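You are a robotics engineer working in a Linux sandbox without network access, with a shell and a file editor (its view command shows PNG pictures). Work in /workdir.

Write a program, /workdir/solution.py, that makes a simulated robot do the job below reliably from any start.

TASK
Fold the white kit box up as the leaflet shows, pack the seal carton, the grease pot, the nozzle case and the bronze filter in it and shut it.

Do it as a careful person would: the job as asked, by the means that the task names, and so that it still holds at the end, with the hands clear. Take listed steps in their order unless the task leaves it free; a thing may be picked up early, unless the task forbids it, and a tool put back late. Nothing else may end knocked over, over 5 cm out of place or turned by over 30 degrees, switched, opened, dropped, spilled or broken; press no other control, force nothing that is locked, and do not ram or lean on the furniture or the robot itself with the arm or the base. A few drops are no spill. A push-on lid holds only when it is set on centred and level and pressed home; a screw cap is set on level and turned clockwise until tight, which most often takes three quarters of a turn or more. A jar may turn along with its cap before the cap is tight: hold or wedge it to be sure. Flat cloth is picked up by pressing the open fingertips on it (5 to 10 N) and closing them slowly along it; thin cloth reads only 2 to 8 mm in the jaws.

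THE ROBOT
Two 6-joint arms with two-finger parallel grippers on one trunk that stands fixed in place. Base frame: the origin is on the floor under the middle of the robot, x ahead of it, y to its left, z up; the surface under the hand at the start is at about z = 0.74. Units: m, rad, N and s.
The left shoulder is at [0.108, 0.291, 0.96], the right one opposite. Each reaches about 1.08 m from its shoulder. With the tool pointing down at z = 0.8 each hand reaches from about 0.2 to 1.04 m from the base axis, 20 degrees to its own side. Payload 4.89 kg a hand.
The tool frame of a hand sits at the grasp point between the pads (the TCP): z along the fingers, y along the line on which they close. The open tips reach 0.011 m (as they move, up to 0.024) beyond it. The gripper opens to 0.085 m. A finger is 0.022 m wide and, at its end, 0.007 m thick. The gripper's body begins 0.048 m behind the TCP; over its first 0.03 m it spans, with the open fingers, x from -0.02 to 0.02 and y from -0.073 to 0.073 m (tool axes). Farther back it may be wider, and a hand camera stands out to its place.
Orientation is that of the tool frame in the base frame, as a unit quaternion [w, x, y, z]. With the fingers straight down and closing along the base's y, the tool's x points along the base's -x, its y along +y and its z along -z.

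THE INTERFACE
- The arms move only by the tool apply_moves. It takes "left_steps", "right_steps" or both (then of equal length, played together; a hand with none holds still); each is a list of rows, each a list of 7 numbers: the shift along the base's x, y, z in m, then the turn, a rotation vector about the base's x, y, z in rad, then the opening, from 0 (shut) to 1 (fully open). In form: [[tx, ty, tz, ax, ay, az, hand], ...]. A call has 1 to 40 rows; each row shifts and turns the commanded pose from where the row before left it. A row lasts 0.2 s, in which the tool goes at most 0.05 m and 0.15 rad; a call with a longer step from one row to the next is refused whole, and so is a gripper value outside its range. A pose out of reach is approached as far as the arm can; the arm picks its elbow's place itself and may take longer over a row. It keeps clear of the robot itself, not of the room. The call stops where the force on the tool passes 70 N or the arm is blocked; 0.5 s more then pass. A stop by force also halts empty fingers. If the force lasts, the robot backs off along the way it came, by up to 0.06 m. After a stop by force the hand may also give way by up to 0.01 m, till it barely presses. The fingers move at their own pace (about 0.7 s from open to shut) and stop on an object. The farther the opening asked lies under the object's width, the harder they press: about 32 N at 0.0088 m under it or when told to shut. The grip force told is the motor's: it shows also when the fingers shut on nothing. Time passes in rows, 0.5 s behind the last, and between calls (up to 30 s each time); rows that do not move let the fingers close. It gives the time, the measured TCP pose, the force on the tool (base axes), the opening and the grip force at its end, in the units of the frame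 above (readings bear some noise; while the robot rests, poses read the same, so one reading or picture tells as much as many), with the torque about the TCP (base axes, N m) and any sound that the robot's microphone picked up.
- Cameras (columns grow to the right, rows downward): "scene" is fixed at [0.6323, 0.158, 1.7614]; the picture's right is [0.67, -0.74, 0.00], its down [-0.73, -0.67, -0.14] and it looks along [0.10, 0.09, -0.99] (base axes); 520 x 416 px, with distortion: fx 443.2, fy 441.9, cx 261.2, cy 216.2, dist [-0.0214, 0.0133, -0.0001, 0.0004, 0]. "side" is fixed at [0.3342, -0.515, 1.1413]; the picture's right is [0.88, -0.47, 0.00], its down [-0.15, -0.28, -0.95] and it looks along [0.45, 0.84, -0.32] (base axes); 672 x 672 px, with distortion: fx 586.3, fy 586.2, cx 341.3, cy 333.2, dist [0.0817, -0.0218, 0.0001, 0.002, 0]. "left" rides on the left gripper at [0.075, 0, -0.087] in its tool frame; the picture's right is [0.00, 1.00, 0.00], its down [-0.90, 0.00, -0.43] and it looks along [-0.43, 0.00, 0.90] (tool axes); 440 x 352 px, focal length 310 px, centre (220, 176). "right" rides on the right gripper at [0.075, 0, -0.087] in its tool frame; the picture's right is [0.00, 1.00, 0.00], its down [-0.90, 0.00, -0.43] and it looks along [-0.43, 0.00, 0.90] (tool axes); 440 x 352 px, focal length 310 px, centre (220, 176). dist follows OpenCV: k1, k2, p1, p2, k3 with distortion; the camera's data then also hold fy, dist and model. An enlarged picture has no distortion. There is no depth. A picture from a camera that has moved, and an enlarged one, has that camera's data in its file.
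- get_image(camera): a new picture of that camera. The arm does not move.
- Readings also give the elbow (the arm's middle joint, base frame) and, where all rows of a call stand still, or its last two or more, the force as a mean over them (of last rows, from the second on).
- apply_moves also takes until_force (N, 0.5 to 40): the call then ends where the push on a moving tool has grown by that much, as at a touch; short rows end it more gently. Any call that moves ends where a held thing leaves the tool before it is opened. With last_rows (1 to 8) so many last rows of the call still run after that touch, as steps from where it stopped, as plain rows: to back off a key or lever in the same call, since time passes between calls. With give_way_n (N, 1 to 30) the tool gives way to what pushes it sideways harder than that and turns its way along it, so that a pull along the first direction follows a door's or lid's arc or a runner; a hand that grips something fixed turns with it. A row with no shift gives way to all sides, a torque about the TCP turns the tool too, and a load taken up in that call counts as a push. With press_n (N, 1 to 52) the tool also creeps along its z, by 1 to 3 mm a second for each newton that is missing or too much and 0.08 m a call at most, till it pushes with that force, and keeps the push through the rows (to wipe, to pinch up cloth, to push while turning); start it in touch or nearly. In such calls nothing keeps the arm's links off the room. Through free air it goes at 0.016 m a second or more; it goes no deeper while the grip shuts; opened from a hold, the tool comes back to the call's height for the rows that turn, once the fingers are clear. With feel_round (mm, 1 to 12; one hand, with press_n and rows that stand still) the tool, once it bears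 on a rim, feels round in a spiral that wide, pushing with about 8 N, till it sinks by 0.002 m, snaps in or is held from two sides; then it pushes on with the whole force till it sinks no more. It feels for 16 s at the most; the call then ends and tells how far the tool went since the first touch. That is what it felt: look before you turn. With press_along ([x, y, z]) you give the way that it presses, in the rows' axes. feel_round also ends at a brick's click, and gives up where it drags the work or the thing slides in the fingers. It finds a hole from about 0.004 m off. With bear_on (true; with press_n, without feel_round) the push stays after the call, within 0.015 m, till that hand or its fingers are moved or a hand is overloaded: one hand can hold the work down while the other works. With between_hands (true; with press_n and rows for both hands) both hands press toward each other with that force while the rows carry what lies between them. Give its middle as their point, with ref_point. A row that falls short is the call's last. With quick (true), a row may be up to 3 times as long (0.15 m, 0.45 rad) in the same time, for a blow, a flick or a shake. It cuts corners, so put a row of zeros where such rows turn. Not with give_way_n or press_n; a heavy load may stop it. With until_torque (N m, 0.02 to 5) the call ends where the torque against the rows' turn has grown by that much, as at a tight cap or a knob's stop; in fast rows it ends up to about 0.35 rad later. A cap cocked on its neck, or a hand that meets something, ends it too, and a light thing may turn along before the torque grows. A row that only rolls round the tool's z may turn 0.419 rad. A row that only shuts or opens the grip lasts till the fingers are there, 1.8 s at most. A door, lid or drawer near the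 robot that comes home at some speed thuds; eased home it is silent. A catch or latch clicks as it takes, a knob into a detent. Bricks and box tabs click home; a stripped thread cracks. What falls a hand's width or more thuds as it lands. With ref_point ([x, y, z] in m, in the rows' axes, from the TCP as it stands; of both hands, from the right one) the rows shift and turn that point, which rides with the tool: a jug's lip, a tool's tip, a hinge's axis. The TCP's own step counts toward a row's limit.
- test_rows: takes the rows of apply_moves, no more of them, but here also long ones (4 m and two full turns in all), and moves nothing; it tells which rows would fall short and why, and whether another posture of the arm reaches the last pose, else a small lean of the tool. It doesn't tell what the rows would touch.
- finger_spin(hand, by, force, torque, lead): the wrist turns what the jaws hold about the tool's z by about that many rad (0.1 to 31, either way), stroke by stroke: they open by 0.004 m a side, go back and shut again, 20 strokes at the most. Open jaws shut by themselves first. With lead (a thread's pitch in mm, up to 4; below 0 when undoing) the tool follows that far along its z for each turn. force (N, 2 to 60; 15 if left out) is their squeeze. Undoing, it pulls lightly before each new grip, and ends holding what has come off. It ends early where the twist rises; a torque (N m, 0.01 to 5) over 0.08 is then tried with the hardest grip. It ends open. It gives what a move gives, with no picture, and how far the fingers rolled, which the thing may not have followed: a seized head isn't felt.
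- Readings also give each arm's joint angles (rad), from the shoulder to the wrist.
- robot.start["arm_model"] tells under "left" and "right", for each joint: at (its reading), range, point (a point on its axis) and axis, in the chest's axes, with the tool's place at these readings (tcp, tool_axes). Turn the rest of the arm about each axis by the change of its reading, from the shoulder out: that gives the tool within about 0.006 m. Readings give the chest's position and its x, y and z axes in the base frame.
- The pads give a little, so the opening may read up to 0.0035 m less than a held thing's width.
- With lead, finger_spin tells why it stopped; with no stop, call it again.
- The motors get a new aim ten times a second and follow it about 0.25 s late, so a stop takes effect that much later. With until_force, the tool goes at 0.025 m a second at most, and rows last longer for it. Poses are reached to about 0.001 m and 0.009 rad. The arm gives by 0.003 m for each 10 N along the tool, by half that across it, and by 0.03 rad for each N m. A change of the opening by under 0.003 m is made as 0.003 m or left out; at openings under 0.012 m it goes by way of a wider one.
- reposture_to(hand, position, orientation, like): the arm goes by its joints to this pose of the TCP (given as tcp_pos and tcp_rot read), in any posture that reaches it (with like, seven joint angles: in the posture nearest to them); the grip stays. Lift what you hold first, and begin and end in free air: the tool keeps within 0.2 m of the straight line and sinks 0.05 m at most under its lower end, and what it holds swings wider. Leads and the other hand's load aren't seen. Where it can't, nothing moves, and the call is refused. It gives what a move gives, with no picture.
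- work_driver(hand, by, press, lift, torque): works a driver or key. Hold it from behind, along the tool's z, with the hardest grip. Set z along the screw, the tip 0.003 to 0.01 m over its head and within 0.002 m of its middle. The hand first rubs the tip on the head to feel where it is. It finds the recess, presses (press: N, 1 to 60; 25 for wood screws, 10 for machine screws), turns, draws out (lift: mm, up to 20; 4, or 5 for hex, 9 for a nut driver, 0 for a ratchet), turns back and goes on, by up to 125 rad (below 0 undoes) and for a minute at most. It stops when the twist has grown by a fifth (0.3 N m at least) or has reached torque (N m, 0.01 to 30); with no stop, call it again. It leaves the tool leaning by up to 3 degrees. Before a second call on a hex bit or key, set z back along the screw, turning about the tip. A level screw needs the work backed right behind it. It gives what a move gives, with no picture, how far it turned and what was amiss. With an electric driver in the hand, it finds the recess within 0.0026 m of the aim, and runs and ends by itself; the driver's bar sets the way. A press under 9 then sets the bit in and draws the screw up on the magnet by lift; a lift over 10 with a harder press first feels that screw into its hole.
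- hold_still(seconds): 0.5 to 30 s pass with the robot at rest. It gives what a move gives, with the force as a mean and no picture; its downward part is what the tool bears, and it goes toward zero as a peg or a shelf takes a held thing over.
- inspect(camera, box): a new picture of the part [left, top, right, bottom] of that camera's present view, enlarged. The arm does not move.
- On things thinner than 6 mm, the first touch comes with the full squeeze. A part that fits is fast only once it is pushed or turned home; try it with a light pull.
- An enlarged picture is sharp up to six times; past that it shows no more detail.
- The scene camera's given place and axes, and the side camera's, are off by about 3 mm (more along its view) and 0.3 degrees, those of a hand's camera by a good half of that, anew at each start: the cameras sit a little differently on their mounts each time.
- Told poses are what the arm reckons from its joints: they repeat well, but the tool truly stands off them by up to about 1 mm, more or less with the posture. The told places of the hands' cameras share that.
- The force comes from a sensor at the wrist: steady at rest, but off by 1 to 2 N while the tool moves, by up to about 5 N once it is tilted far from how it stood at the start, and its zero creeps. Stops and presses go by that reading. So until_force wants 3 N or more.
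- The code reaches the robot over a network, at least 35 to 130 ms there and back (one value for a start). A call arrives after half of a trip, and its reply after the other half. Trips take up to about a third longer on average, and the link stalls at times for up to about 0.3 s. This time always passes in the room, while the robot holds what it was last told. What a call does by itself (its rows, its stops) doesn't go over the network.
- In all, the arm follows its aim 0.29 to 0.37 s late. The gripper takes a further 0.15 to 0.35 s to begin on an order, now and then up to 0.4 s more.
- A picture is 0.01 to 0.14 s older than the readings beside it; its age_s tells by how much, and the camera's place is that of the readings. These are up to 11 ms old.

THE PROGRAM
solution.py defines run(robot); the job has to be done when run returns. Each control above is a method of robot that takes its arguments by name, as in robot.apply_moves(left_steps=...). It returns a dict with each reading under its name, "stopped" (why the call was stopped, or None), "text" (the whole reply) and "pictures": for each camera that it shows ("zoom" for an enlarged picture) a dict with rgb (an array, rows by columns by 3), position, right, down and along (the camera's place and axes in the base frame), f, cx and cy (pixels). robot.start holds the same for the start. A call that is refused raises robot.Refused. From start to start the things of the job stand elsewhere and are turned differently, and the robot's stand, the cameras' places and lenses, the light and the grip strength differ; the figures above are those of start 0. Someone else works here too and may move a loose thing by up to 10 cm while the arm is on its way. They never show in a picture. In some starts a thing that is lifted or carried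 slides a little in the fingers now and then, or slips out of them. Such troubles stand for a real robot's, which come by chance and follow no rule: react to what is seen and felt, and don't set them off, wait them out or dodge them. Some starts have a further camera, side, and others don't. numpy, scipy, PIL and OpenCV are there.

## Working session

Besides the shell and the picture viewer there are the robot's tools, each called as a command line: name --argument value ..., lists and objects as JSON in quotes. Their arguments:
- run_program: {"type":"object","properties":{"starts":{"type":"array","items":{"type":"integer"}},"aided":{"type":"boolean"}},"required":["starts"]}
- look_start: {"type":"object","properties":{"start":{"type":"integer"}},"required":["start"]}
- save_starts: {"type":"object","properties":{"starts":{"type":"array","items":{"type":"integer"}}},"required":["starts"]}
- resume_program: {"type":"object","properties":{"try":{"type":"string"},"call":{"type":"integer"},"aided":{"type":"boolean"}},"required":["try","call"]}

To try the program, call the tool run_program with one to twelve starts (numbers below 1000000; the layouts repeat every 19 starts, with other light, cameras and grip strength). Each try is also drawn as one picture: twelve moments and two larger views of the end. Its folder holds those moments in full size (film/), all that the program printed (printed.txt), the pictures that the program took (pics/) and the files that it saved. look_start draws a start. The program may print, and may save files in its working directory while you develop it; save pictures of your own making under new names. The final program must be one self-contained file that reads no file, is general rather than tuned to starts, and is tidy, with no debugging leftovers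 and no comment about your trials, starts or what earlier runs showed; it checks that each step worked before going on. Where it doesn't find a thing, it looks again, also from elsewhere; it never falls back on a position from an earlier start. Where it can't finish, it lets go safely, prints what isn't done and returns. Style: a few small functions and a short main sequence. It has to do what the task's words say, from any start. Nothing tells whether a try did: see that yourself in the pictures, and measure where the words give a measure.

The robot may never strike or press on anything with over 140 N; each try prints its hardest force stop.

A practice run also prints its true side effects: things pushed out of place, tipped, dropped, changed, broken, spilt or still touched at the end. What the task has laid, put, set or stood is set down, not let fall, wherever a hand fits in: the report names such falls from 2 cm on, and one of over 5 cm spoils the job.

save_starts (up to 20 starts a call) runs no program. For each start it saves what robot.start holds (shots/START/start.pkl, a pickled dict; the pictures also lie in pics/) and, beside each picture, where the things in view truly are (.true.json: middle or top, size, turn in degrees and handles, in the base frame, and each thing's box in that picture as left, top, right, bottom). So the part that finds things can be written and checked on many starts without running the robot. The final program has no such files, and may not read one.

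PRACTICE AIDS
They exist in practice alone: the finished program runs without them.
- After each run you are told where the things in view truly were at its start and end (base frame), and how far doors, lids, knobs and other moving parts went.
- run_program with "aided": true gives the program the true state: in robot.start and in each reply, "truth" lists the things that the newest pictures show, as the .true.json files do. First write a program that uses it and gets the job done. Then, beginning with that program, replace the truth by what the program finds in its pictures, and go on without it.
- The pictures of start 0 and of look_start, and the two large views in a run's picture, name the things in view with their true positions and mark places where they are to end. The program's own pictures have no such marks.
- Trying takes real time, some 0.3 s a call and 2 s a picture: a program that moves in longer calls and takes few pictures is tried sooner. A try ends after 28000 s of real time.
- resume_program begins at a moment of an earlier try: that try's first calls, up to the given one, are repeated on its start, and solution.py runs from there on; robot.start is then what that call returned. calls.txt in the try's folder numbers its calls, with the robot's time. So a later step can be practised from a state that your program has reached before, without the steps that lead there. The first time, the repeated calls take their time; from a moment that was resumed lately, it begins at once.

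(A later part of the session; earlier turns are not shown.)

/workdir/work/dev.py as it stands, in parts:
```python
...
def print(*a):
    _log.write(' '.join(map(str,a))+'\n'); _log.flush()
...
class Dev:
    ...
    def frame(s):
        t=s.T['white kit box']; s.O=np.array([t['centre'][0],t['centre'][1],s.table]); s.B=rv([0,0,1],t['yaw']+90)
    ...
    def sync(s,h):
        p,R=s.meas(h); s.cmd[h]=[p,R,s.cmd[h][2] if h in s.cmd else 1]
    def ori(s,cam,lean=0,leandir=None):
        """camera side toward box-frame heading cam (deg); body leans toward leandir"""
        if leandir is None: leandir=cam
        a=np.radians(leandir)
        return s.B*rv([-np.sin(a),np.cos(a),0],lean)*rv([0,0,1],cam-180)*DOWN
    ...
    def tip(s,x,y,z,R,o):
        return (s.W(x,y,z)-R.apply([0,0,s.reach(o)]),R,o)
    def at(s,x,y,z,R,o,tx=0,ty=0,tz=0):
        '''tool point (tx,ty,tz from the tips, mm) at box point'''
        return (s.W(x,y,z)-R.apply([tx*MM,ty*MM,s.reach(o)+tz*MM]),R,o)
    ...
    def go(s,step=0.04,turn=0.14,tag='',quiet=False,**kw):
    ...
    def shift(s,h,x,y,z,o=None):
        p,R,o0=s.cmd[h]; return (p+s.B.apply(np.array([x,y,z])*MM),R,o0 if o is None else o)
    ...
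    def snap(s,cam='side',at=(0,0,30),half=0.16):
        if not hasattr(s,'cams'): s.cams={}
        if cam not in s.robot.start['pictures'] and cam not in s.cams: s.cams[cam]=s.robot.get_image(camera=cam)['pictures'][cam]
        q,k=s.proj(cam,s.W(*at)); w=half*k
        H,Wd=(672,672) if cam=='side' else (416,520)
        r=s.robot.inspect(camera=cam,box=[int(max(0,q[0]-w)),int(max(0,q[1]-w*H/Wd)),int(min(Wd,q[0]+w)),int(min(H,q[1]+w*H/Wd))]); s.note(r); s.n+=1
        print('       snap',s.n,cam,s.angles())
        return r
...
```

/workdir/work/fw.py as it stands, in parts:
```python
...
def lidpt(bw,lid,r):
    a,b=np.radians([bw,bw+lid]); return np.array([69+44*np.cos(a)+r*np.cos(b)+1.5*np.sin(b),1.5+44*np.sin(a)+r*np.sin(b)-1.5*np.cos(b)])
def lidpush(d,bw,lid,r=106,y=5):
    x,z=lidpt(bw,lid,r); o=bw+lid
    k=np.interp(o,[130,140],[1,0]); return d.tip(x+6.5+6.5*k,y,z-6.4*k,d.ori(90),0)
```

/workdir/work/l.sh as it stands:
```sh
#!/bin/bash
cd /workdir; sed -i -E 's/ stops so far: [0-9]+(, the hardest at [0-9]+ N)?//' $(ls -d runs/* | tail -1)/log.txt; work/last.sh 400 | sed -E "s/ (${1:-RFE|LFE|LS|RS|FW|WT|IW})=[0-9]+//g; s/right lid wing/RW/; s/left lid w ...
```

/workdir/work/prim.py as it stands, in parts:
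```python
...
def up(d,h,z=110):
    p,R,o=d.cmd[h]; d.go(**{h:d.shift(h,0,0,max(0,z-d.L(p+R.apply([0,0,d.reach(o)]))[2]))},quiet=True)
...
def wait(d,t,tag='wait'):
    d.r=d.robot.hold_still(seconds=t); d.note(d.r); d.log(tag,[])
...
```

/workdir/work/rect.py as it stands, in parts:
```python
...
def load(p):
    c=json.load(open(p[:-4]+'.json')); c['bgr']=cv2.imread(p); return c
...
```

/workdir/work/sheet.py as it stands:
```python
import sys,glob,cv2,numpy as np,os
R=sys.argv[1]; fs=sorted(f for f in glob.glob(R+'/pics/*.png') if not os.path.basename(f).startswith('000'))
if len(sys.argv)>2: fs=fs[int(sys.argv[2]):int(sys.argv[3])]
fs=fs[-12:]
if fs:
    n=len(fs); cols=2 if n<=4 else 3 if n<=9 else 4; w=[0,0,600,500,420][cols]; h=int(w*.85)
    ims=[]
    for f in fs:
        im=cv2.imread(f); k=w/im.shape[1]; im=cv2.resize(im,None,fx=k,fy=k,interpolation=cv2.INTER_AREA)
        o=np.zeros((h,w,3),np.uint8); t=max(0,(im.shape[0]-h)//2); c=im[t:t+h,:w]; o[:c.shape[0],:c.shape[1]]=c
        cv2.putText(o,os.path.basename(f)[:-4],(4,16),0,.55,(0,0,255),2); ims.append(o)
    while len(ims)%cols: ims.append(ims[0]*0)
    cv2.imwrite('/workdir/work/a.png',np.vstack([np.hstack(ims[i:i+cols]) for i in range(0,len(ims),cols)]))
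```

```bash
cd /workdir; ls; ls work; ls tries 2>/dev/null | tail; cat work/clear.py
```

```text
pics
runs
shots
solution.py
start0
work
a.png
b.png
blank_raw.png
clear.py
dev.py
e1.py
e2.py
fw.py
hand.py
l.sh
last.sh
m0.png
m1.png
mont.py
prim.py
rect.py
sheet.py
top.py
"""rough gripper model (mm, origin at finger tips, z toward tips) for clearance checks in the box frame"""
import numpy as np
from scipy.spatial import cKDTree
from scipy.spatial.transform import Rotation as Rot
def rv(axis,deg): return Rot.from_rotvec(np.asarray(axis,float)*np.radians(deg))
DOWN=Rot.from_quat([0,1,0,0])
def ori(cam,lean=0,leandir=None):
    a=np.radians(cam if leandir is None else leandir); return rv([-np.sin(a),np.cos(a),0],lean)*rv([0,0,1],cam-180)*DOWN
def box(x0,x1,y0,y1,z0,z1,s=3):
    g=np.meshgrid(*[np.linspace(a,b,max(2,int(abs(b-a)/s)+1)) for a,b in ((x0,x1),(y0,y1),(z0,z1))]); return np.stack([v.ravel() for v in g],1)
def link(p,q,hw,r=6):
    t=np.linspace(0,1,16)[:,None]; c=np.array(p)*(1-t)+np.array(q)*t
    a=np.linspace(0,2*np.pi,8,endpoint=False); c=(c[:,None]+r*np.stack([np.cos(a),np.sin(a)],1)).reshape(-1,2)
    return np.array([[x,y,z] for x in np.linspace(-hw,hw,7) for y,z in c])
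def grip(o):
    g=o*42.5; T=np.interp(o,[0,.25,.5,.75,1],[24.2,24.4,22.5,18.2,11.1])
    cj=(55.2+7*o**.6,-(T+63.4+24*o)); fj=(25.5+g,-51)
    f=np.vstack([box(-11,11,g,g+6.5,-37.5,0),box(-7,7,g+6.5,g+13,-37,-6.4),link((g+8,-40),fj,13.5,5),link(fj,(13.2,-(T+77.4)),19.5,5),link((fj[0]+5,-56),cj,10),link(cj,(30.6,-(T+83.4)),8)])
    a=np.linspace(0,2*np.pi,60); cyl=np.array([[r*np.cos(b),r*np.sin(b),-z] for r,z in [(38,z) for z in np.arange(T+100,T+150,4)]+[(42,z) for z in np.arange(T+150,T+300,6)] for b in a])
    return np.vstack([f,f*[1,-1,1],box(-20,20,-30,30,-T-80,-T-48,4),box(-30,30,-37,37,-T-105,-T-78,4),cyl,box(65,100,-15,15,-T-120,-T-87,4),box(30,65,-15,15,-T-125,-T-105,4),box(-55,-30,-18,18,-T-125,-T-87,4)])
def hand(tip,cam,lean=0,leandir=None,o=0): return ori(cam,lean,leandir).apply(grip(o))+tip
def panel(P,s=2):
    import cv2
    P=np.array(P,float); g=box(P[:,0].min(),P[:,0].max(),P[:,1].min(),P[:,1].max(),0,0,s); g=g[::2]
    g=g[[cv2.pointPolygonTest(P.astype(np.float32),(float(x),float(y)),False)>=0 for x,y,_ in g]]; g[:,2]=1.5; return g
def turn(P,pt,axis,deg): return rv(axis,deg).apply(P-pt)+pt
def card(S=75,FE=95,BE=98,FW=0,WT=0,IW=0,BW=0,LID=0,WING=0,TUCK=0):
    fe=turn(panel([(-66,90.3),(-66,128.5),(-102.5,128.5),(-122.3,118.5),(-122.3,90.3)]),[-66,0,1.5],[0,1,0],FE)
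    be=turn(panel([(66,90.3),(66,128.5),(97,128.5),(117,118.5),(117,90.3)]),[66,0,1.5],[0,-1,0],BE)
    sd=turn(np.vstack([fe,be,panel([(-66.7,86.5),(66.7,86.5),(66.7,130.3),(-66.7,130.3)])]),[0,86.5,1.5],[1,0,0],S)
    R=lambda a,b,w:panel([(a,-w),(b,-w),(b,w),(a,w)])
    f=turn(R(-164,-119.4,83),[-119.4,0,1.5],[0,1,0],IW); f=turn(np.vstack([f,R(-119.4,-112,84)]),[-112,0,1.5],[0,1,0],WT); f=turn(np.vstack([f,R(-112,-69,88.5)]),[-69,0,1.5],[0,1,0],FW)
    w=turn(panel([(119.5,82),(126,96),(143,110),(158,118),(222,118),(235,82)]),[0,82,1.5],[1,0,0],WING)
    t=turn(panel([(241,-77.5),(277,-66),(277,66),(241,77.5)]),[241,0,1.5],[0,-1,0],TUCK)
    l=turn(np.vstack([w,w*[1,-1,1],t,R(113,241,83)]),[113,0,1.5],[0,-1,0],LID); l=turn(np.vstack([l,R(69,113,87)]),[69,0,1.5],[0,-1,0],BW)
    return dict(sides=np.vstack([sd,sd*[1,-1,1]]),front=f,lid=l)
def dist(A,B):
    d,i=cKDTree(B).query(A); k=d.argmin(); return '%.0f@%s'%(d[k],np.round(A[k]).astype(int).tolist())
```

```bash
cd /workdir; ls runs | tail -3; ls runs/042_start6 runs/042_start6/pics; ls pics | head -30; cat work/last.sh; cat work/mont.py; python -c "
import json
for t in json.load(open('shots/6/pics/000_scene.true.json')): print(t)
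" | cut -c1-420 | head -40
```

```text
040_start6
041_start6
042_start6
runs/042_start6:
calls.txt
film
film.png
log.txt
pics
printed.txt
solution.py

runs/042_start6/pics:
244_zoom.json
244_zoom.png
245_side.json
245_side.png
246_zoom.json
246_zoom.png
255_zoom.json
255_zoom.png
257_zoom.json
257_zoom.png
259_zoom.json
259_zoom.png
262_zoom.json
262_zoom.png
264_zoom.json
264_zoom.png
266_zoom.json
266_zoom.png
268_zoom.json
268_zoom.png
272_zoom.json
272_zoom.png
#!/bin/bash
R=$(ls -d /workdir/runs/* | tail -1); echo $R $(date +%T); cat $R/log.txt $R/*/log.txt 2>/dev/null| cut -c1-${1:-240}; python3 /workdir/work/sheet.py $R
import pickle, numpy as np, cv2, json
ims=[]
for s in range(19):
    d=pickle.load(open(f'shots/{s}/start.pkl','rb'))
    im=d['pictures']['scene']['rgb'][:,:,::-1].copy()
    print(s,im.shape,list(d['pictures']),d['pictures']['scene']['position'],d['left_tcp_pos'],d['right_tcp_pos'])
    im=cv2.resize(im,(520,416))
    cv2.putText(im,str(s),(5,25),0,1,(0,0,255),2)
    ims.append(im)
ims.append(ims[0]*0)
for k in range(2):
    sub=ims[k*10:k*10+10]+[ims[0]*0]*2
    cv2.imwrite(f'work/m{k}.png',np.vstack([np.hstack(sub[i*4:i*4+4]) for i in range(3)]))
for s in range(19):
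    T={}
    for c in ['scene','side','left','right']:
        for t in json.load(open(f'shots/{s}/pics/000_{c}.true.json'))['things']: T[t['name']]=t
    print('--',s)
    for n in ['white kit box','white kit box inside','seal carton','grease pot','nozzle case','bronze filter']:
        t=T.get(n)
        if t: print('   ',n,t.get('centre',t.get('top')),t['size'],t['yaw'])
    print('   ',[ (n,T[n].get('centre')) for n in T if not n.startswith('white kit') and 'bottle' not in n and n not in ['seal carton','grease pot','nozzle case','bronze filter']])
time_s
things
```

View /workdir/work/a.png

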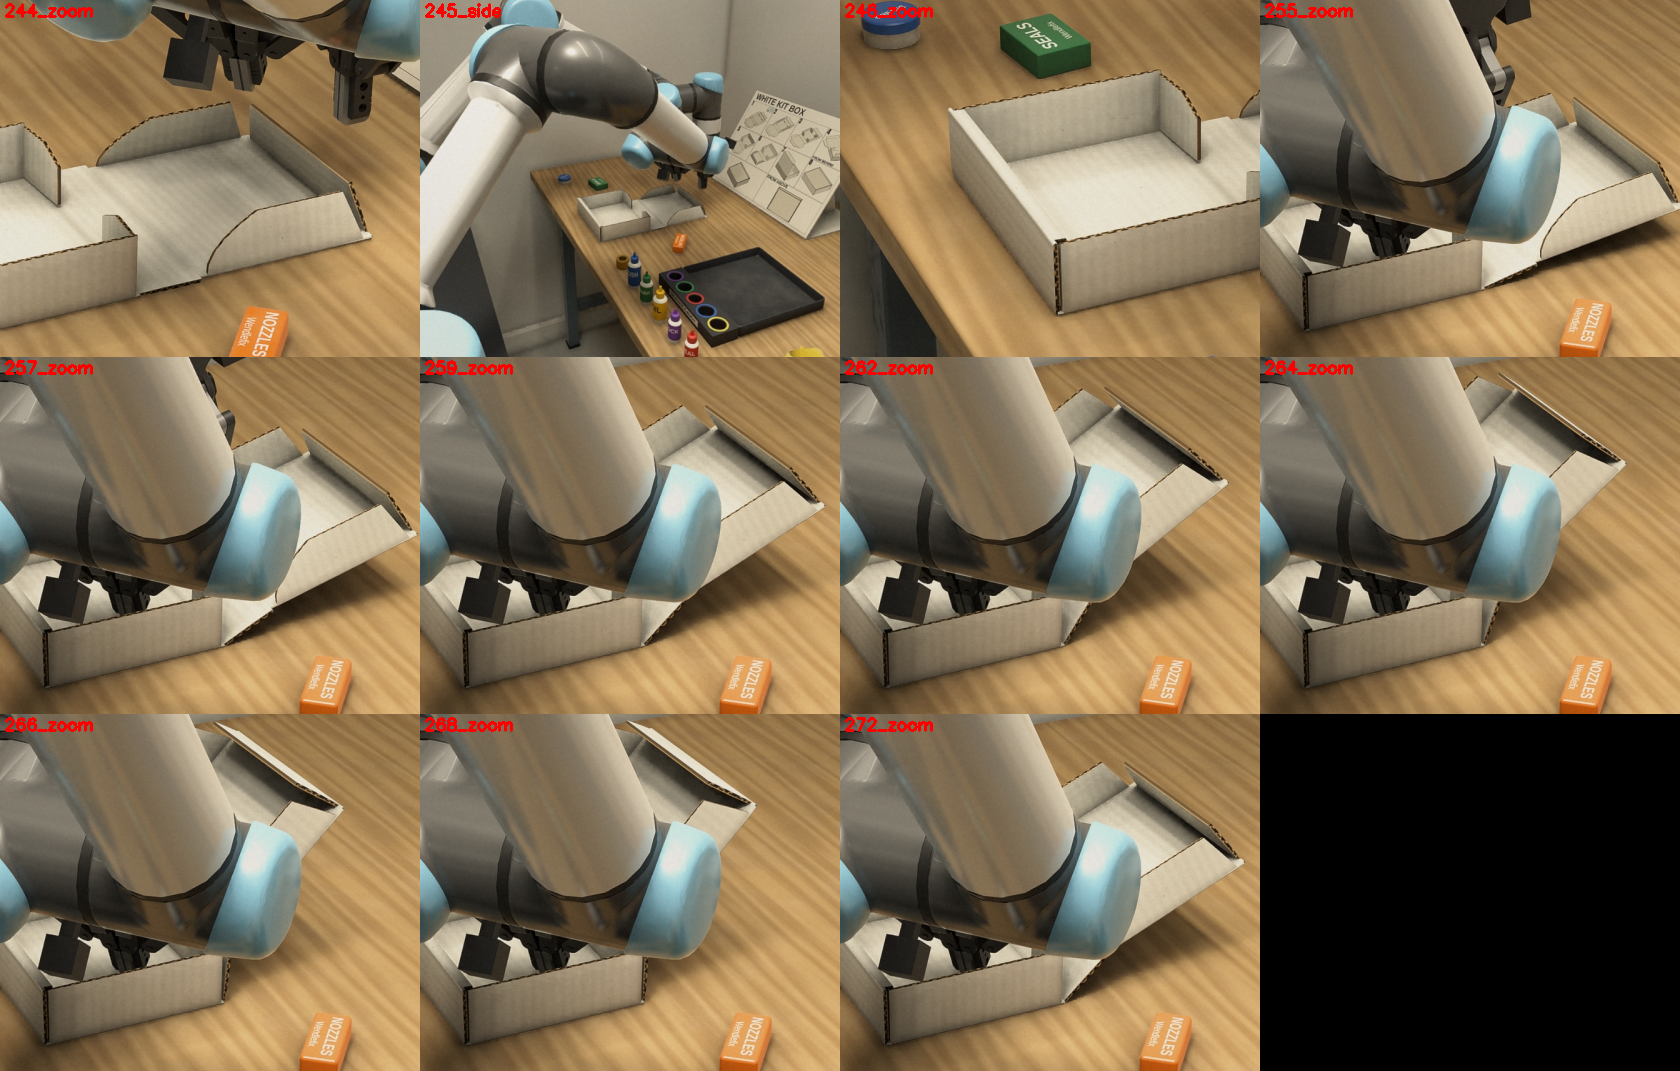

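```bash
cd /workdir; cat > work/e2.py <<'EOF'
def ang(d,n): return d.T['white kit box '+n]['now']
def main(robot):
    d=Dev(robot); d.snap('side',(-40,0,30),0.12); d.frame(); d.cmd['right'][2]=0; d.cmd['left'][2]=24/85
    print([n for n in d.T if 'kit' in n])
    up(d,'right',75); up(d,'left',190)
    R=d.ori(180,12)
    d.go(right=[d.at(-80,-10,75,R,0,-11),d.at(-78,-10,33,R,0,-11)],left=[d.tip(200,60,200,d.ori(120),0),d.tip(260,5,170,d.ori(90),0)],tag='pre')
    d.go(right=d.at(-70.5,-10,33,R,0,-11),left=d.tip(250,5,70,d.ori(90),0),tag='stop')
    for bw,lid in ((42,-10),(44,5),(46,20),(48,35),(50,50),(52,60)):
        d.go(left=lidpush(d,bw,lid),step=.015,tag='push')
    d.snap('side',(70,0,60),0.16)
    def P(bw,o,r,lean):
        x,z=lidpt(bw,o-bw,r); return d.at(x,5,z,d.ori(90,lean,0),0,0,-6.5*np.sign(d.B.inv().apply(d.ori(90).apply([0,1,0]))[0]))
    for a in ((52,112,70,10),(54,112,40,15),(58,114,20,15),(68,120,15,15),(78,130,15,15),(86,140,15,10),(90,150,16,5),(91,160,20,0),(91,168,30,0),(91,174,45,0),(91,178,70,0),(91,180,100,0)):
        d.go(left=P(*a),step=.008,turn=.08,tag=str(a))
        if a[0] in (58,86,90) or a[1] in (168,180): d.snap('side',(30,0,60),0.14)
    wait(d,8)
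    d.go(left=d.shift('left',0,0,10),step=.005,tag='up')
    d.go(left=d.shift('left',0,0,60),step=.01,tag='up')
    d.snap('side',(30,0,60),0.14)
EOF
cat work/dev.py work/prim.py work/fw.py work/e2.py > solution.py
```

```text
(no output)
```

resume_program --try "042_start6" --call 226 --aided true

```text
start 6: the program ran to its end; ended at 438 s after 29 calls; force stops 13, the hardest at 87 N; side effects: kit box front is still touched; kit box lid is still touched; kit grease was dropped, not set down; grease pot was let fall 8 cm into its place; picture: runs/043_start6/film.png
truly, at the start (base frame, m): white kit box middle [0.507, 0.195, 0.741], turned -90.0 degrees; seal carton middle [0.558, 0.423, 0.749], turned 97.0 degrees; white kit box inside top [0.509, 0.195, 0.743], turned -90.0 degrees; grease pot middle [0.456, 0.372, 0.75], turned 35.0 degrees; nozzle case middle [0.618, 0.023, 0.749], turned -130.0 degrees; bronze filter middle [0.458, 0.002, 0.751], turned -62.0 degrees; blue flush bottle middle [0.453, -0.074, 0.782], turned 22.0 degrees; green primer bottle middle [0.453, -0.132, 0.777], turned 22.0 degrees; white kit box left side middle [0.506, 0.303, 0.741], turned to 0.0 degrees (shut 90.0, open 0.0); white kit box left front ear middle [0.414, 0.302, 0.741], turned to -0.0 degrees (shut 90.0, open 0.0); white kit box right back ear middle [0.598, 0.088, 0.741], turned to 0.0 degrees (shut 90.0, open 0.0); white kit box right side middle [0.508, 0.087, 0.741], turned to 0.0 degrees (shut 90.0, open 0.0); yellow oil bottle middle [0.453, -0.19, 0.779], turned 22.0 degrees; white kit box left back ear middle [0.597, 0.304, 0.741], turned to 0.0 degrees (shut 90.0, open 0.0); black caddy middle [0.635, -0.19, 0.753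], turned 0.0 degrees; white kit box right lid wing middle [0.687, 0.099, 0.741], turned to 0.0 degrees (shut 90.0, open 0.0)
truly, at the end (base frame, m): white kit box middle [0.508, 0.204, 0.741], turned -88.0 degrees; seal carton middle [0.558, 0.423, 0.749], turned 97.0 degrees; white kit box inside top [0.51, 0.204, 0.743], turned -88.0 degrees; grease pot middle [0.473, 0.495, 0.75], turned 26.0 degrees; nozzle case middle [0.618, 0.023, 0.749], turned -130.0 degrees; bronze filter middle [0.458, 0.002, 0.751], turned -62.0 degrees; white kit box wall top middle [0.442, 0.202, 0.784], turned to 92.8 degrees (shut 90.0, open 0.0); white kit box front wall middle [0.439, 0.202, 0.763], turned to 89.3 degrees (shut 90.0, open 0.0); white kit box inner wall middle [0.446, 0.202, 0.763], turned to 86.2 degrees (shut 90.0, open 0.0); white kit box lid flap middle [0.535, 0.205, 0.871], turned to 103.7 degrees (shut 90.0, open 0.0); white kit box right front ear middle [0.444, 0.142, 0.763], turned to 89.5 degrees (shut 90.0, open 0.0); white kit box lid middle [0.578, 0.206, 0.827], turned to 75.9 degrees (shut 90.0, open 0.0); white kit box left lid wing middle [0.56, 0.288, 0.822], turned to 89.8 degrees (shut 90.0, open 0.0); white kit box right lid wing middle [0.566, 0.127, 0.822], turned to 102.5 degrees (shut 90.0, open 0.0); white kit box right side middle [0.511, 0.117, 0.763], turned to 89.4 degrees (shut 90.0, open 0.0); white kit box left side middle [0.505, 0.291, 0.763], turned to 89.3 degrees (shut 90.0, open 0.0)
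truly, parts that move: white kit box left side turns from 90 (shut) to 0 (open) degrees: 0 at the start, 0 to 89.7 on the way, 89.3 at the end; white kit box left front ear turns from 90 (shut) to 0 (open) degrees: -0 at the start, -0 to -0 on the way, -0 at the end; white kit box right back ear turns from 90 (shut) to 0 (open) degrees: 0 at the start, 0 to 89.4 on the way, 87.2 at the end; white kit box right side turns from 90 (shut) to 0 (open) degrees: 0 at the start, 0 to 89.6 on the way, 89.4 at the end; white kit box left back ear turns from 90 (shut) to 0 (open) degrees: 0 at the start, 0 to 89.4 on the way, 85.7 at the end; white kit box right lid wing turns from 90 (shut) to 0 (open) degrees: 0 at the start, 0 to 102.5 on the way, 102.5 at the end; white kit box lid flap turns from 90 (shut) to 0 (open) degrees: 103.5 at the start, 103.4 to 103.9 on the way, 103.7 at the end; white kit box lid turns from 90 (shut) to 0 (open) degrees: 0.1 at the start, -54.5 to 76 on the way, 75.9 at the end
```

```bash
cd /workdir; work/l.sh
```

```text
/workdir/runs/043_start6 08:35:02
       snap 1 side RBE=87 BW=42 LBE=86 LW=90
['white kit box', 'white kit box inside', 'white kit box right side', 'white kit box right back ear', 'white kit box back wall', 'white kit box inner wall', 'white kit box right front ear', 'white kit box wall top', 'whi
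 405.0 pre | L (260.7 5.4 170.0) e(-0.7 -0.3 0.0) F(0.2 0.0 1.0) g0.0 | R (-89.9 -10.3 15.1) e(0.8 0.3 15.6) F(0.6 -1.2 -1.3) g0.0 | box(0 -1 1 y-90 t0) TK=103 RBE=87 lid=-19 LBE=86
 406.4 stop | L (250.5 6.0 70.8) e(-0.6 -0.9 -0.8) F(0.1 -0.3 2.0) g0.0 | R (-82.5 -9.8 15.6) e(0.9 -0.2 15.1) F(0.3 -0.6 -1.7) g0.0 | box(0 -1 1 y-90 t0) TK=103 lid=-19 LW=90 RW=102
 407.9 push | L (207.8 6.1 82.5) e(-2.3 -1.1 -3.1) F(5.9 0.7 4.8) g0.0 | box(-4 0 1 y-90 t0) TK=103 lid=-54 LW=90 RW=102
 409.2 push | L (186.7 6.0 107.9) e(-2.3 -1.0 -3.2) F(5.3 -0.6 5.3) g0.0 | box(-4 -1 1 y-90 t0) TK=103 lid=-54 LW=90 RW=102
 410.6 push | L (162.6 6.1 131.5) e(-5.3 -1.2 -8.5) F(12.4 0.6 14.8) g0.0 | box(-5 -1 1 y-89 t0) TK=103 lid=-44 LW=90 RW=102
 411.9 push | L (134.4 6.1 149.3) e(-8.1 -1.1 -16.5) F(17.1 1.3 32.1) g0.0 | box(-6 -1 1 y-89 t0) TK=104 lid=-30 LW=90 RW=102
 413.3 push | L (102.4 5.5 161.7) e(-8.3 -0.5 -28.2) F(13.9 0.5 56.7) g0.0 | box(-7 -1 1 y-89 t0) TK=104 lid=-15 LW=90 RW=102
 414.4 push | L (87.4 5.7 165.3) e(0.0 0.0 0.0) F(1.0 0.5 3.7) g0.0 | box(-6 -1 1 y-89 t0) TK=104 lid=-6 LW=90 RW=102 STOP:row 2 (left hand): the force on the tool passed its limit a
       snap 12 side TK=104 lid=-6 LW=90 RW=102
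 416.4 (52, 112, 70, 10) | L (90.8 5.7 164.0) e(0.0 0.0 0.0) F(1.0 -1.0 6.1) g0.0 | box(-6 -1 1 y-89 t0) TK=104 lid=-8 LW=90 RW=102 STOP:row 7 (left hand): the force on the tool passed its limit a
 418.2 (54, 112, 40, 15) | L (99.8 6.1 161.6) e(0.0 0.0 0.0) F(1.6 -0.8 5.6) g0.0 | box(-6 -1 1 y-89 t0) TK=104 lid=-12 LW=90 RW=102 STOP:row 7 (left hand): the force on the tool passed its limit a
 420.0 (58, 114, 20, 15) | L (109.8 6.3 158.6) e(0.0 0.0 0.0) F(1.1 -0.1 4.4) g0.0 | box(-7 -1 1 y-89 t0) TK=104 lid=-18 LW=90 RW=102 STOP:row 7 (left hand): the force on the tool passed its limit a
       snap 16 side TK=104 lid=-17 LW=90 RW=102
 421.9 (68, 120, 15, 15) | L (116.6 7.2 156.2) e(0.0 0.0 0.0) F(1.7 0.0 5.2) g0.0 | box(-7 0 1 y-89 t0) TK=104 lid=-21 LW=90 RW=102 STOP:row 7 (left hand): the force on the tool passed its limit a
 423.7 (78, 130, 15, 15) | L (117.9 7.2 155.5) e(0.0 0.0 0.0) F(2.0 -1.1 5.7) g0.0 | box(-7 0 1 y-89 t0) TK=104 lid=-22 LW=90 RW=102 STOP:row 7 (left hand): the force on the tool passed its limit a
 425.6 (86, 140, 15, 10) | L (116.9 7.8 155.9) e(0.0 0.0 0.0) F(1.7 -1.4 5.9) g0.0 | box(-8 0 1 y-89 t0) TK=104 lid=-21 LW=90 RW=102 STOP:row 7 (left hand): the force on the tool passed its limit a
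       snap 20 side TK=104 lid=-21 LW=90 RW=102
 427.5 (90, 150, 16, 5) | L (114.9 8.4 157.0) e(0.0 0.0 0.0) F(2.2 -1.1 5.7) g0.0 | box(-8 1 1 y-89 t0) TK=104 lid=-20 LW=90 RW=102 STOP:row 7 (left hand): the force on the tool passed its limit a
       snap 22 side TK=104 lid=-20 LW=90 RW=102
 429.4 (91, 160, 20, 0) | L (111.2 8.5 158.8) e(0.0 0.0 0.0) F(1.4 -0.9 5.0) g0.0 | box(-9 1 1 y-89 t0) TK=104 lid=-18 LW=90 RW=102 STOP:row 7 (left hand): the force on the tool passed its limit a
 431.2 (91, 168, 30, 0) | L (104.1 8.3 161.5) e(0.0 0.0 0.0) F(1.0 0.1 5.5) g0.0 | box(-9 1 1 y-89 t0) TK=104 lid=-15 LW=90 RW=102 STOP:row 7 (left hand): the force on the tool passed its limit a
       snap 25 side TK=104 lid=-15 LW=90 RW=102
 433.1 (91, 174, 45, 0) | L (93.8 7.7 164.2) e(0.0 0.0 0.0) F(0.8 0.6 5.7) g0.0 | box(-9 1 1 y-89 t0) TK=104 lid=-10 LW=90 RW=102 STOP:row 7 (left hand): the force on the tool passed its limit a
 435.0 (91, 178, 70, 0) | L (76.6 7.3 166.2) e(0.0 0.0 0.0) F(0.7 -0.8 5.0) g0.0 | box(-8 0 1 y-89 t0) TK=104 lid=1 LW=90 RW=102 STOP:row 7 (left hand): the force on the tool passed its limit a
 437.9 (91, 180, 100, 0) | L (42.1 7.6 138.0) e(0.0 0.0 0.0) F(0.8 -0.2 4.2) g0.0 | box(-10 1 1 y-88 t0) TK=104 lid=76 LW=90 RW=102 STOP:row 12 (left hand): the force on the tool passed its limit  left hand out of reach,
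ution.py", line 218, in main
    d.go(left=P(*a),step=.008,turn=.08,tag=str(a))
    ~~~~^^^^^^^^^^^^^^^^^^^^^^^^^^^^^^^^^^^^^^^^^^
  File "solution.py", line 65, in go
    if not quiet: s.log(tag,paths)
                  ~~~~~^^^^^^^^^^^
  File "solution.py", line 82, in log
    if any('out of reach' in l for l in ex) and getattr(s,'strict',True): raise RuntimeError('reach')
                                                                          ^^^^^^^^^^^^^^^^^^^^^^^^^^^
RuntimeError: reach

255 437.9 s apply_moves
```

```bash
cd /workdir; cat > work/e2.py <<'EOF'
def main(robot):
    d=Dev(robot); d.snap('side',(-40,0,30),0.12); d.frame(); d.cmd['right'][2]=0; d.cmd['left'][2]=24/85
    up(d,'right',95); up(d,'left',190); d.sync('right')
    R=d.ori(-135,28); N=d.ori(180)
    d.go(right=[d.tip(-95,0,80,R,0),d.tip(-95,0,36,R,0)],left=[d.tip(200,60,200,N,0),d.tip(260,0,170,N,0)],tag='pre')
    d.go(right=d.shift('right',25,0,0),until_force=3,step=.004,tag='touch')
    d.go(left=d.at(230,0,45,N,0,-11*-1),tag='behind')
    for x,z in ((218,55),(205,80),(190,97),(160,120),(130,135),(100,138),(80,132)):
        d.go(left=d.at(x,0,z,N,0,11),step=.015,tag='push')
    d.snap('side',(70,0,60),0.16)
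    def P(bw,o,r):
        x,z=lidpt(bw,o-bw,r); return d.at(x,0,z,N,0,11)
    for a in ((54,105,60),(58,108,30),(62,110,15),(70,115,15),(80,125,15),(86,135,15),(90,145,16),(91,155,20),(91,165,25),(91,172,40)):
        d.go(left=P(*a),step=.008,turn=.08,tag=str(a))
        if a[0] in (62,86,90) or a[1] in (165,172): d.snap('side',(30,0,60),0.14)
EOF
cat work/dev.py work/prim.py work/fw.py work/e2.py > solution.py
```

```text
(no output)
```

resume_program --try "042_start6" --call 226 --aided true

```text
start 6: the program ran to its end; ended at 436 s after 30 calls; force stops 9, the hardest at 88 N; side effects: kit box front is still touched; kit box lid is still touched; kit grease was dropped, not set down; grease pot was let fall 8 cm into its place; picture: runs/044_start6/film.png
truly, at the start (base frame, m): white kit box middle [0.507, 0.195, 0.741], turned -90.0 degrees; seal carton middle [0.558, 0.423, 0.749], turned 97.0 degrees; white kit box inside top [0.509, 0.195, 0.743], turned -90.0 degrees; grease pot middle [0.456, 0.372, 0.75], turned 35.0 degrees; nozzle case middle [0.618, 0.023, 0.749], turned -130.0 degrees; bronze filter middle [0.458, 0.002, 0.751], turned -62.0 degrees; blue flush bottle middle [0.453, -0.074, 0.782], turned 22.0 degrees; green primer bottle middle [0.453, -0.132, 0.777], turned 22.0 degrees; white kit box left side middle [0.506, 0.303, 0.741], turned to 0.0 degrees (shut 90.0, open 0.0); white kit box left front ear middle [0.414, 0.302, 0.741], turned to -0.0 degrees (shut 90.0, open 0.0); white kit box right back ear middle [0.598, 0.088, 0.741], turned to 0.0 degrees (shut 90.0, open 0.0); white kit box right side middle [0.508, 0.087, 0.741], turned to 0.0 degrees (shut 90.0, open 0.0); yellow oil bottle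 middle [0.453, -0.19, 0.779], turned 22.0 degrees; white kit box left back ear middle [0.597, 0.304, 0.741], turned to 0.0 degrees (shut 90.0, open 0.0); black caddy middle [0.635, -0.19, 0.753], turned 0.0 degrees; white kit box right lid wing middle [0.687, 0.099, 0.741], turned to 0.0 degrees (shut 90.0, open 0.0)
truly, at the end (base frame, m): white kit box middle [0.529, 0.202, 0.741], turned -90.0 degrees; seal carton middle [0.558, 0.423, 0.749], turned 97.0 degrees; white kit box inside top [0.531, 0.202, 0.743], turned -90.0 degrees; grease pot middle [0.473, 0.495, 0.75], turned 26.0 degrees; nozzle case middle [0.618, 0.023, 0.749], turned -130.0 degrees; bronze filter middle [0.458, 0.002, 0.751], turned -62.0 degrees; white kit box wall top middle [0.463, 0.201, 0.784], turned to 92.6 degrees (shut 90.0, open 0.0); white kit box lid middle [0.534, 0.202, 0.792], turned to 82.6 degrees (shut 90.0, open 0.0); white kit box lid flap middle [0.472, 0.201, 0.783], turned to 103.3 degrees (shut 90.0, open 0.0); white kit box front wall middle [0.46, 0.201, 0.763], turned to 89.4 degrees (shut 90.0, open 0.0); white kit box inner wall middle [0.467, 0.201, 0.763], turned to 86.4 degrees (shut 90.0, open 0.0); white kit box back wall middle [0.598, 0.202, 0.763], turned to 90.6 degrees (shut 90.0, open 0.0); white kit box right front ear middle [0.463, 0.142, 0.763], turned to 89.5 degrees (shut 90.0, open 0.0); white kit box left back ear middle [0.594, 0.264, 0.763], turned to 90.0 degrees (shut 90.0, open 0.0); white kit box right back ear middle [0.595, 0.14, 0.763], turned to 90.1 degrees (shut 90.0, open 0.0); white kit box right lid wing middle [0.53, 0.123, 0.777], turned to 102.4 degrees (shut 90.0, open 0.0)
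truly, parts that move: white kit box left side turns from 90 (shut) to 0 (open) degrees: 0 at the start, 0 to 89.7 on the way, 89.6 at the end; white kit box left front ear turns from 90 (shut) to 0 (open) degrees: -0 at the start, -0 to -0 on the way, -0 at the end; white kit box right back ear turns from 90 (shut) to 0 (open) degrees: 0 at the start, 0 to 90.1 on the way, 90.1 at the end; white kit box right side turns from 90 (shut) to 0 (open) degrees: 0 at the start, 0 to 89.6 on the way, 89.5 at the end; white kit box left back ear turns from 90 (shut) to 0 (open) degrees: 0 at the start, 0 to 90 on the way, 90 at the end; white kit box right lid wing turns from 90 (shut) to 0 (open) degrees: 0 at the start, 0 to 102.5 on the way, 102.4 at the end; white kit box back wall turns from 90 (shut) to 0 (open) degrees: 42.2 at the start, 42.1 to 90.6 on the way, 90.6 at the end; white kit box inner wall turns from 90 (shut) to 0 (open) degrees: 85.9 at the start, 85.9 to 86.4 on the way, 86.4 at the end
```

```bash
cd /workdir; work/l.sh
```

```text
/workdir/runs/044_start6 08:37:31
       snap 1 side RBE=87 BW=42 LBE=86 LW=90
 403.5 pre | L (259.9 0.0 169.8) e(0.0 0.0 0.2) F(0.1 -0.3 1.2) g0.0 | R (-94.5 -0.6 36.4) e(-0.5 0.6 -0.4) F(-0.2 -0.1 -1.4) g0.0 | box(0 -1 1 y-90 t0) TK=103 lid=-19 RW=102 LW=90
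 406.5 touch | R (-70.9 -0.4 35.8) e(0.9 0.4 0.2) F(-0.8 -0.6 -1.3) g0.0 | box(12 -1 1 y-90 t0) TK=103 lid=-19 RBE=87 RW=102
 408.1 behind | L (242.3 0.6 45.5) e(-1.3 -0.6 -0.5) F(2.8 -0.3 2.7) g0.0 | box(9 0 2 y-90 t0) TK=103 lid=-26 RW=102 LW=90
 409.2 push | L (231.5 0.6 55.9) e(-2.5 -0.6 -0.9) F(5.5 -0.6 4.3) g0.0 | box(8 0 2 y-90 t0) TK=103 lid=-39 RW=102 LW=90
 410.4 push | L (216.4 0.1 79.3) e(-0.4 -0.1 0.7) F(0.7 0.1 1.1) g0.0 | box(11 -1 1 y-90 t0) TK=103 lid=-19 RW=102 LW=90
 411.5 push | L (200.5 0.2 96.6) e(0.5 -0.2 0.4) F(0.6 -0.1 1.0) g0.0 | box(11 -1 2 y-90 t0) TK=103 lid=-15 RW=102 LW=90
 412.8 push | L (171.0 0.5 119.4) e(0.0 -0.5 0.6) F(0.6 -0.4 1.3) g0.0 | box(12 -1 3 y-90 t1) TK=103 lid=-12 RW=102 LW=90
 414.2 push | L (141.1 0.5 134.9) e(-0.1 -0.5 0.1) F(0.6 -0.4 1.3) g0.0 | box(13 -1 4 y-90 t2) TK=103 lid=-10 RW=102 LW=90
 415.5 push | L (111.8 0.3 138.1) e(-0.8 -0.3 -0.1) F(0.5 -0.1 1.6) g0.0 | box(12 -1 3 y-90 t1) TK=103 lid=-7 RW=102 LW=90
 416.6 push | L (91.2 0.2 133.3) e(-0.2 -0.2 -1.3) F(1.0 -1.1 4.0) g0.0 | box(11 -1 1 y-90 t0) TK=103 RW=102 LW=90
       snap 14 side TK=103 RW=102 LW=90
 418.5 (54, 105, 60) | L (98.3 0.1 133.2) e(0.0 0.0 0.0) F(0.5 -0.5 5.8) g0.0 | box(11 -1 1 y-90 t0) TK=103 lid=-2 RW=102 LW=90 STOP:row 5 (left hand): the force on the tool passed its limit a
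 420.3 (58, 108, 30) | L (104.8 0.1 132.8) e(0.0 0.0 0.0) F(0.6 -0.5 6.0) g0.0 | box(11 -1 1 y-90 t0) TK=103 lid=-5 RW=102 LW=90 STOP:row 7 (left hand): the force on the tool passed its limit a
 422.1 (62, 110, 15) | L (109.4 0.2 132.4) e(0.0 0.0 0.0) F(0.3 -0.9 5.0) g0.0 | box(11 -1 1 y-90 t0) TK=103 lid=-6 RW=102 LW=90 STOP:row 6 (left hand): the force on the tool passed its limit a
       snap 18 side TK=103 lid=-6 RW=102 LW=90
 423.9 (70, 115, 15) | L (109.3 0.2 132.3) e(0.0 0.0 0.0) F(0.7 -1.0 5.4) g0.0 | box(10 -1 1 y-90 t0) TK=103 lid=-7 RW=102 LW=90 STOP:row 6 (left hand): the force on the tool passed its limit a
 425.7 (80, 125, 15) | L (105.0 0.3 132.7) e(0.0 0.0 0.0) F(1.0 -1.8 6.4) g0.0 | box(10 -1 1 y-90 t0) TK=103 lid=-5 RW=102 LW=90 STOP:row 6 (left hand): the force on the tool passed its limit a
 427.5 (86, 135, 15) | L (99.0 0.4 133.1) e(0.0 0.0 0.0) F(0.7 0.9 6.3) g0.0 | box(10 -1 1 y-90 t0) TK=103 lid=-2 RW=102 LW=90 STOP:row 7 (left hand): the force on the tool passed its limit a
       snap 22 side TK=103 lid=-2 RW=102 LW=90
 429.4 (90, 145, 16) | L (93.1 0.2 133.6) e(0.0 0.0 0.0) F(0.7 -0.8 5.7) g0.0 | box(10 -1 1 y-90 t0) TK=103 lid=1 RW=102 LW=90 STOP:row 7 (left hand): the force on the tool passed its limit a
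       snap 24 side TK=103 lid=1 RW=102 LW=90
 431.3 (91, 155, 20) | L (88.1 0.1 133.7) e(0.0 0.0 0.0) F(0.3 -0.5 6.7) g0.0 | box(10 -1 1 y-90 t0) TK=103 lid=3 RW=102 LW=90 STOP:row 7 (left hand): the force on the tool passed its limit a
 433.1 (91, 165, 25) | L (84.4 0.2 134.0) e(0.0 0.0 0.0) F(0.2 -0.3 7.2) g0.0 | box(10 -1 1 y-90 t0) TK=103 lid=5 RW=102 LW=90 STOP:row 7 (left hand): the force on the tool passed its limit a
       snap 27 side TK=103 lid=5 RW=102 LW=90
 436.4 (91, 172, 40) | L (40.0 0.5 51.6) e(-0.2 -0.5 0.9) F(1.2 -0.6 3.1) g0.0 | box(11 -1 1 y-90 t0) lid=83 TK=103 BW=91 LBE=90 RBE=90 RW=102
       snap 29 side lid=83 TK=103 BW=91 LBE=90 RBE=90 RW=102
256 436.5 s inspect
```

View /workdir/work/a.png

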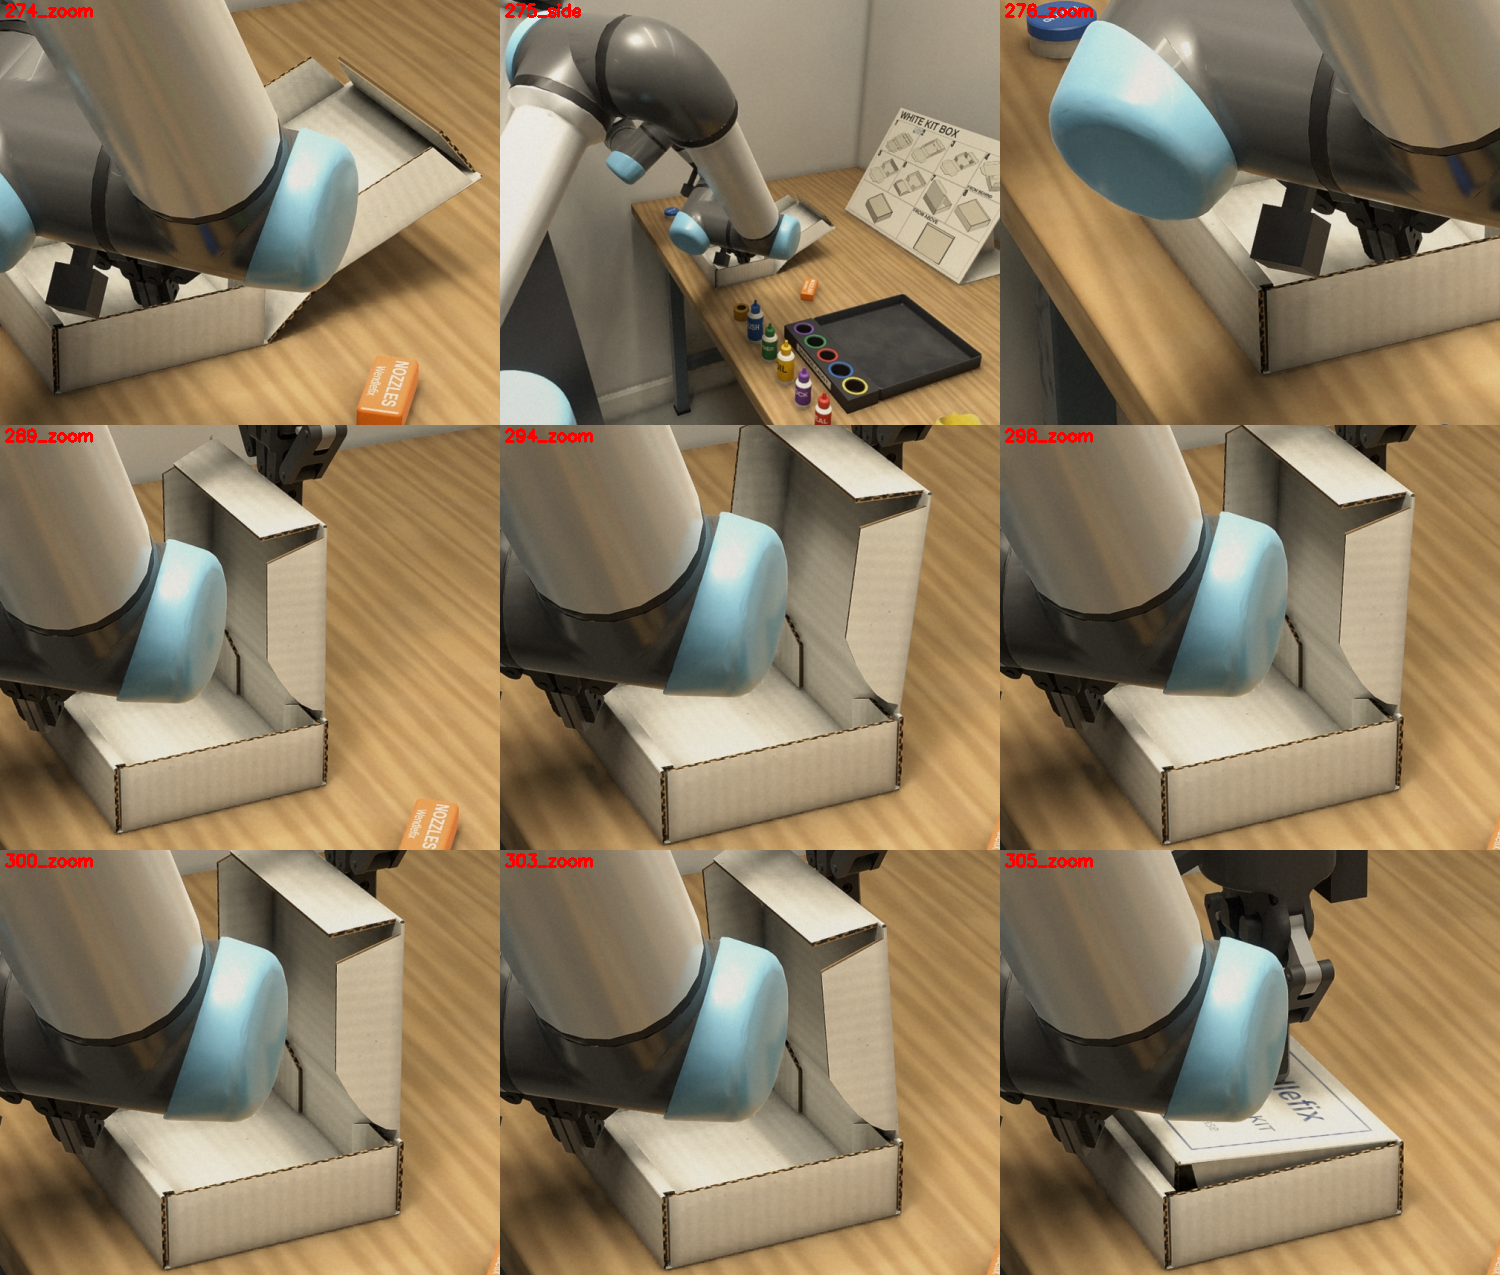

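```bash
cd /workdir; cat > work/e2.py <<'EOF'
def main(robot):
    d=Dev(robot); d.snap('side',(0,0,30),0.12); d.frame(); d.cmd['right'][2]=0; d.cmd['left'][2]=0
    N=d.ori(180)
    d.go(right=[d.shift('right',-20,0,0),d.shift('right',-20,-150,120)],tag='away')
    d.go(left=[d.tip(10,0,52,N,0),d.tip(-20,0,52,N,0),d.tip(-45,0,53,N,0)],step=.008,tag='wipe')
    d.snap('side',(0,0,30),0.12)
    for z in (50,48,47,46,45,43,40):
        d.go(left=d.tip(-45,0,z,N,0),step=.008,tag='press')
    d.snap('side',(0,0,30),0.12)
    wait(d,10)
    for z in (47,50,55,65,80,100,140):
        d.go(left=d.tip(-45,0,z,N,0),step=.008,tag='up')
    d.snap('side',(0,0,30),0.12)
    wait(d,10)
    d.snap('side',(0,0,30),0.12)
EOF
cat work/dev.py work/prim.py work/fw.py work/e2.py > solution.py
```

```text
(no output)
```

resume_program --try "044_start6" --call 256 --aided true

```text
start 6: the program ran to its end; ended at 478 s after 24 calls; force stops 9, the hardest at 88 N; side effects: kit box lid is still touched; picture: runs/045_start6/film.png
truly, at the start (base frame, m): white kit box middle [0.507, 0.195, 0.741], turned -90.0 degrees; seal carton middle [0.558, 0.423, 0.749], turned 97.0 degrees; white kit box inside top [0.509, 0.195, 0.743], turned -90.0 degrees; grease pot middle [0.456, 0.372, 0.75], turned 35.0 degrees; nozzle case middle [0.618, 0.023, 0.749], turned -130.0 degrees; bronze filter middle [0.458, 0.002, 0.751], turned -62.0 degrees; blue flush bottle middle [0.453, -0.074, 0.782], turned 22.0 degrees; green primer bottle middle [0.453, -0.132, 0.777], turned 22.0 degrees; white kit box left side middle [0.506, 0.303, 0.741], turned to 0.0 degrees (shut 90.0, open 0.0); white kit box left front ear middle [0.414, 0.302, 0.741], turned to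 -0.0 degrees (shut 90.0, open 0.0); white kit box right back ear middle [0.598, 0.088, 0.741], turned to 0.0 degrees (shut 90.0, open 0.0); white kit box right side middle [0.508, 0.087, 0.741], turned to 0.0 degrees (shut 90.0, open 0.0); yellow oil bottle middle [0.453, -0.19, 0.779], turned 22.0 degrees; white kit box left back ear middle [0.597, 0.304, 0.741], turned to 0.0 degrees (shut 90.0, open 0.0); black caddy middle [0.635, -0.19, 0.753], turned 0.0 degrees; white kit box right lid wing middle [0.687, 0.099, 0.741], turned to 0.0 degrees (shut 90.0, open 0.0)
truly, at the end (base frame, m): white kit box middle [0.421, 0.2, 0.741], turned -90.0 degrees; seal carton middle [0.558, 0.423, 0.749], turned 97.0 degrees; white kit box inside top [0.423, 0.2, 0.743], turned -90.0 degrees; grease pot middle [0.473, 0.495, 0.75], turned 26.0 degrees; nozzle case middle [0.618, 0.023, 0.749], turned -130.0 degrees; bronze filter middle [0.458, 0.002, 0.751], turned -62.0 degrees; white kit box lid flap middle [0.451, 0.2, 0.884], turned to 103.2 degrees (shut 90.0, open 0.0); white kit box lid middle [0.49, 0.201, 0.835], turned to 58.8 degrees (shut 90.0, open 0.0); white kit box right lid wing middle [0.475, 0.122, 0.832], turned to 102.4 degrees (shut 90.0, open 0.0); white kit box left lid wing middle [0.474, 0.283, 0.832], turned to 90.1 degrees (shut 90.0, open 0.0); white kit box back wall middle [0.503, 0.201, 0.759], turned to 54.3 degrees (shut 90.0, open 0.0); white kit box left back ear middle [0.488, 0.263, 0.763], turned to 86.8 degrees (shut 90.0, open 0.0); white kit box right back ear middle [0.488, 0.138, 0.763], turned to 87.2 degrees (shut 90.0, open 0.0); white kit box right side middle [0.422, 0.114, 0.763], turned to 89.6 degrees (shut 90.0, open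 0.0); white kit box wall top middle [0.355, 0.2, 0.784], turned to 92.6 degrees (shut 90.0, open 0.0); white kit box left side middle [0.421, 0.287, 0.763], turned to 89.6 degrees (shut 90.0, open 0.0)
truly, parts that move: white kit box left side turns from 90 (shut) to 0 (open) degrees: 0 at the start, 0 to 89.7 on the way, 89.6 at the end; white kit box left front ear turns from 90 (shut) to 0 (open) degrees: -0 at the start, -0 to -0 on the way, -0 at the end; white kit box right back ear turns from 90 (shut) to 0 (open) degrees: 0 at the start, 0 to 90.1 on the way, 87.2 at the end; white kit box right side turns from 90 (shut) to 0 (open) degrees: 0 at the start, 0 to 89.6 on the way, 89.6 at the end; white kit box left back ear turns from 90 (shut) to 0 (open) degrees: 0 at the start, 0 to 90 on the way, 86.8 at the end; white kit box right lid wing turns from 90 (shut) to 0 (open) degrees: 0 at the start, 0 to 102.5 on the way, 102.4 at the end; white kit box back wall turns from 90 (shut) to 0 (open) degrees: 42.2 at the start, 42.1 to 90.6 on the way, 54.3 at the end; white kit box inner wall turns from 90 (shut) to 0 (open) degrees: 85.9 at the start, 85.9 to 86.4 on the way, 86.4 at the end
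```

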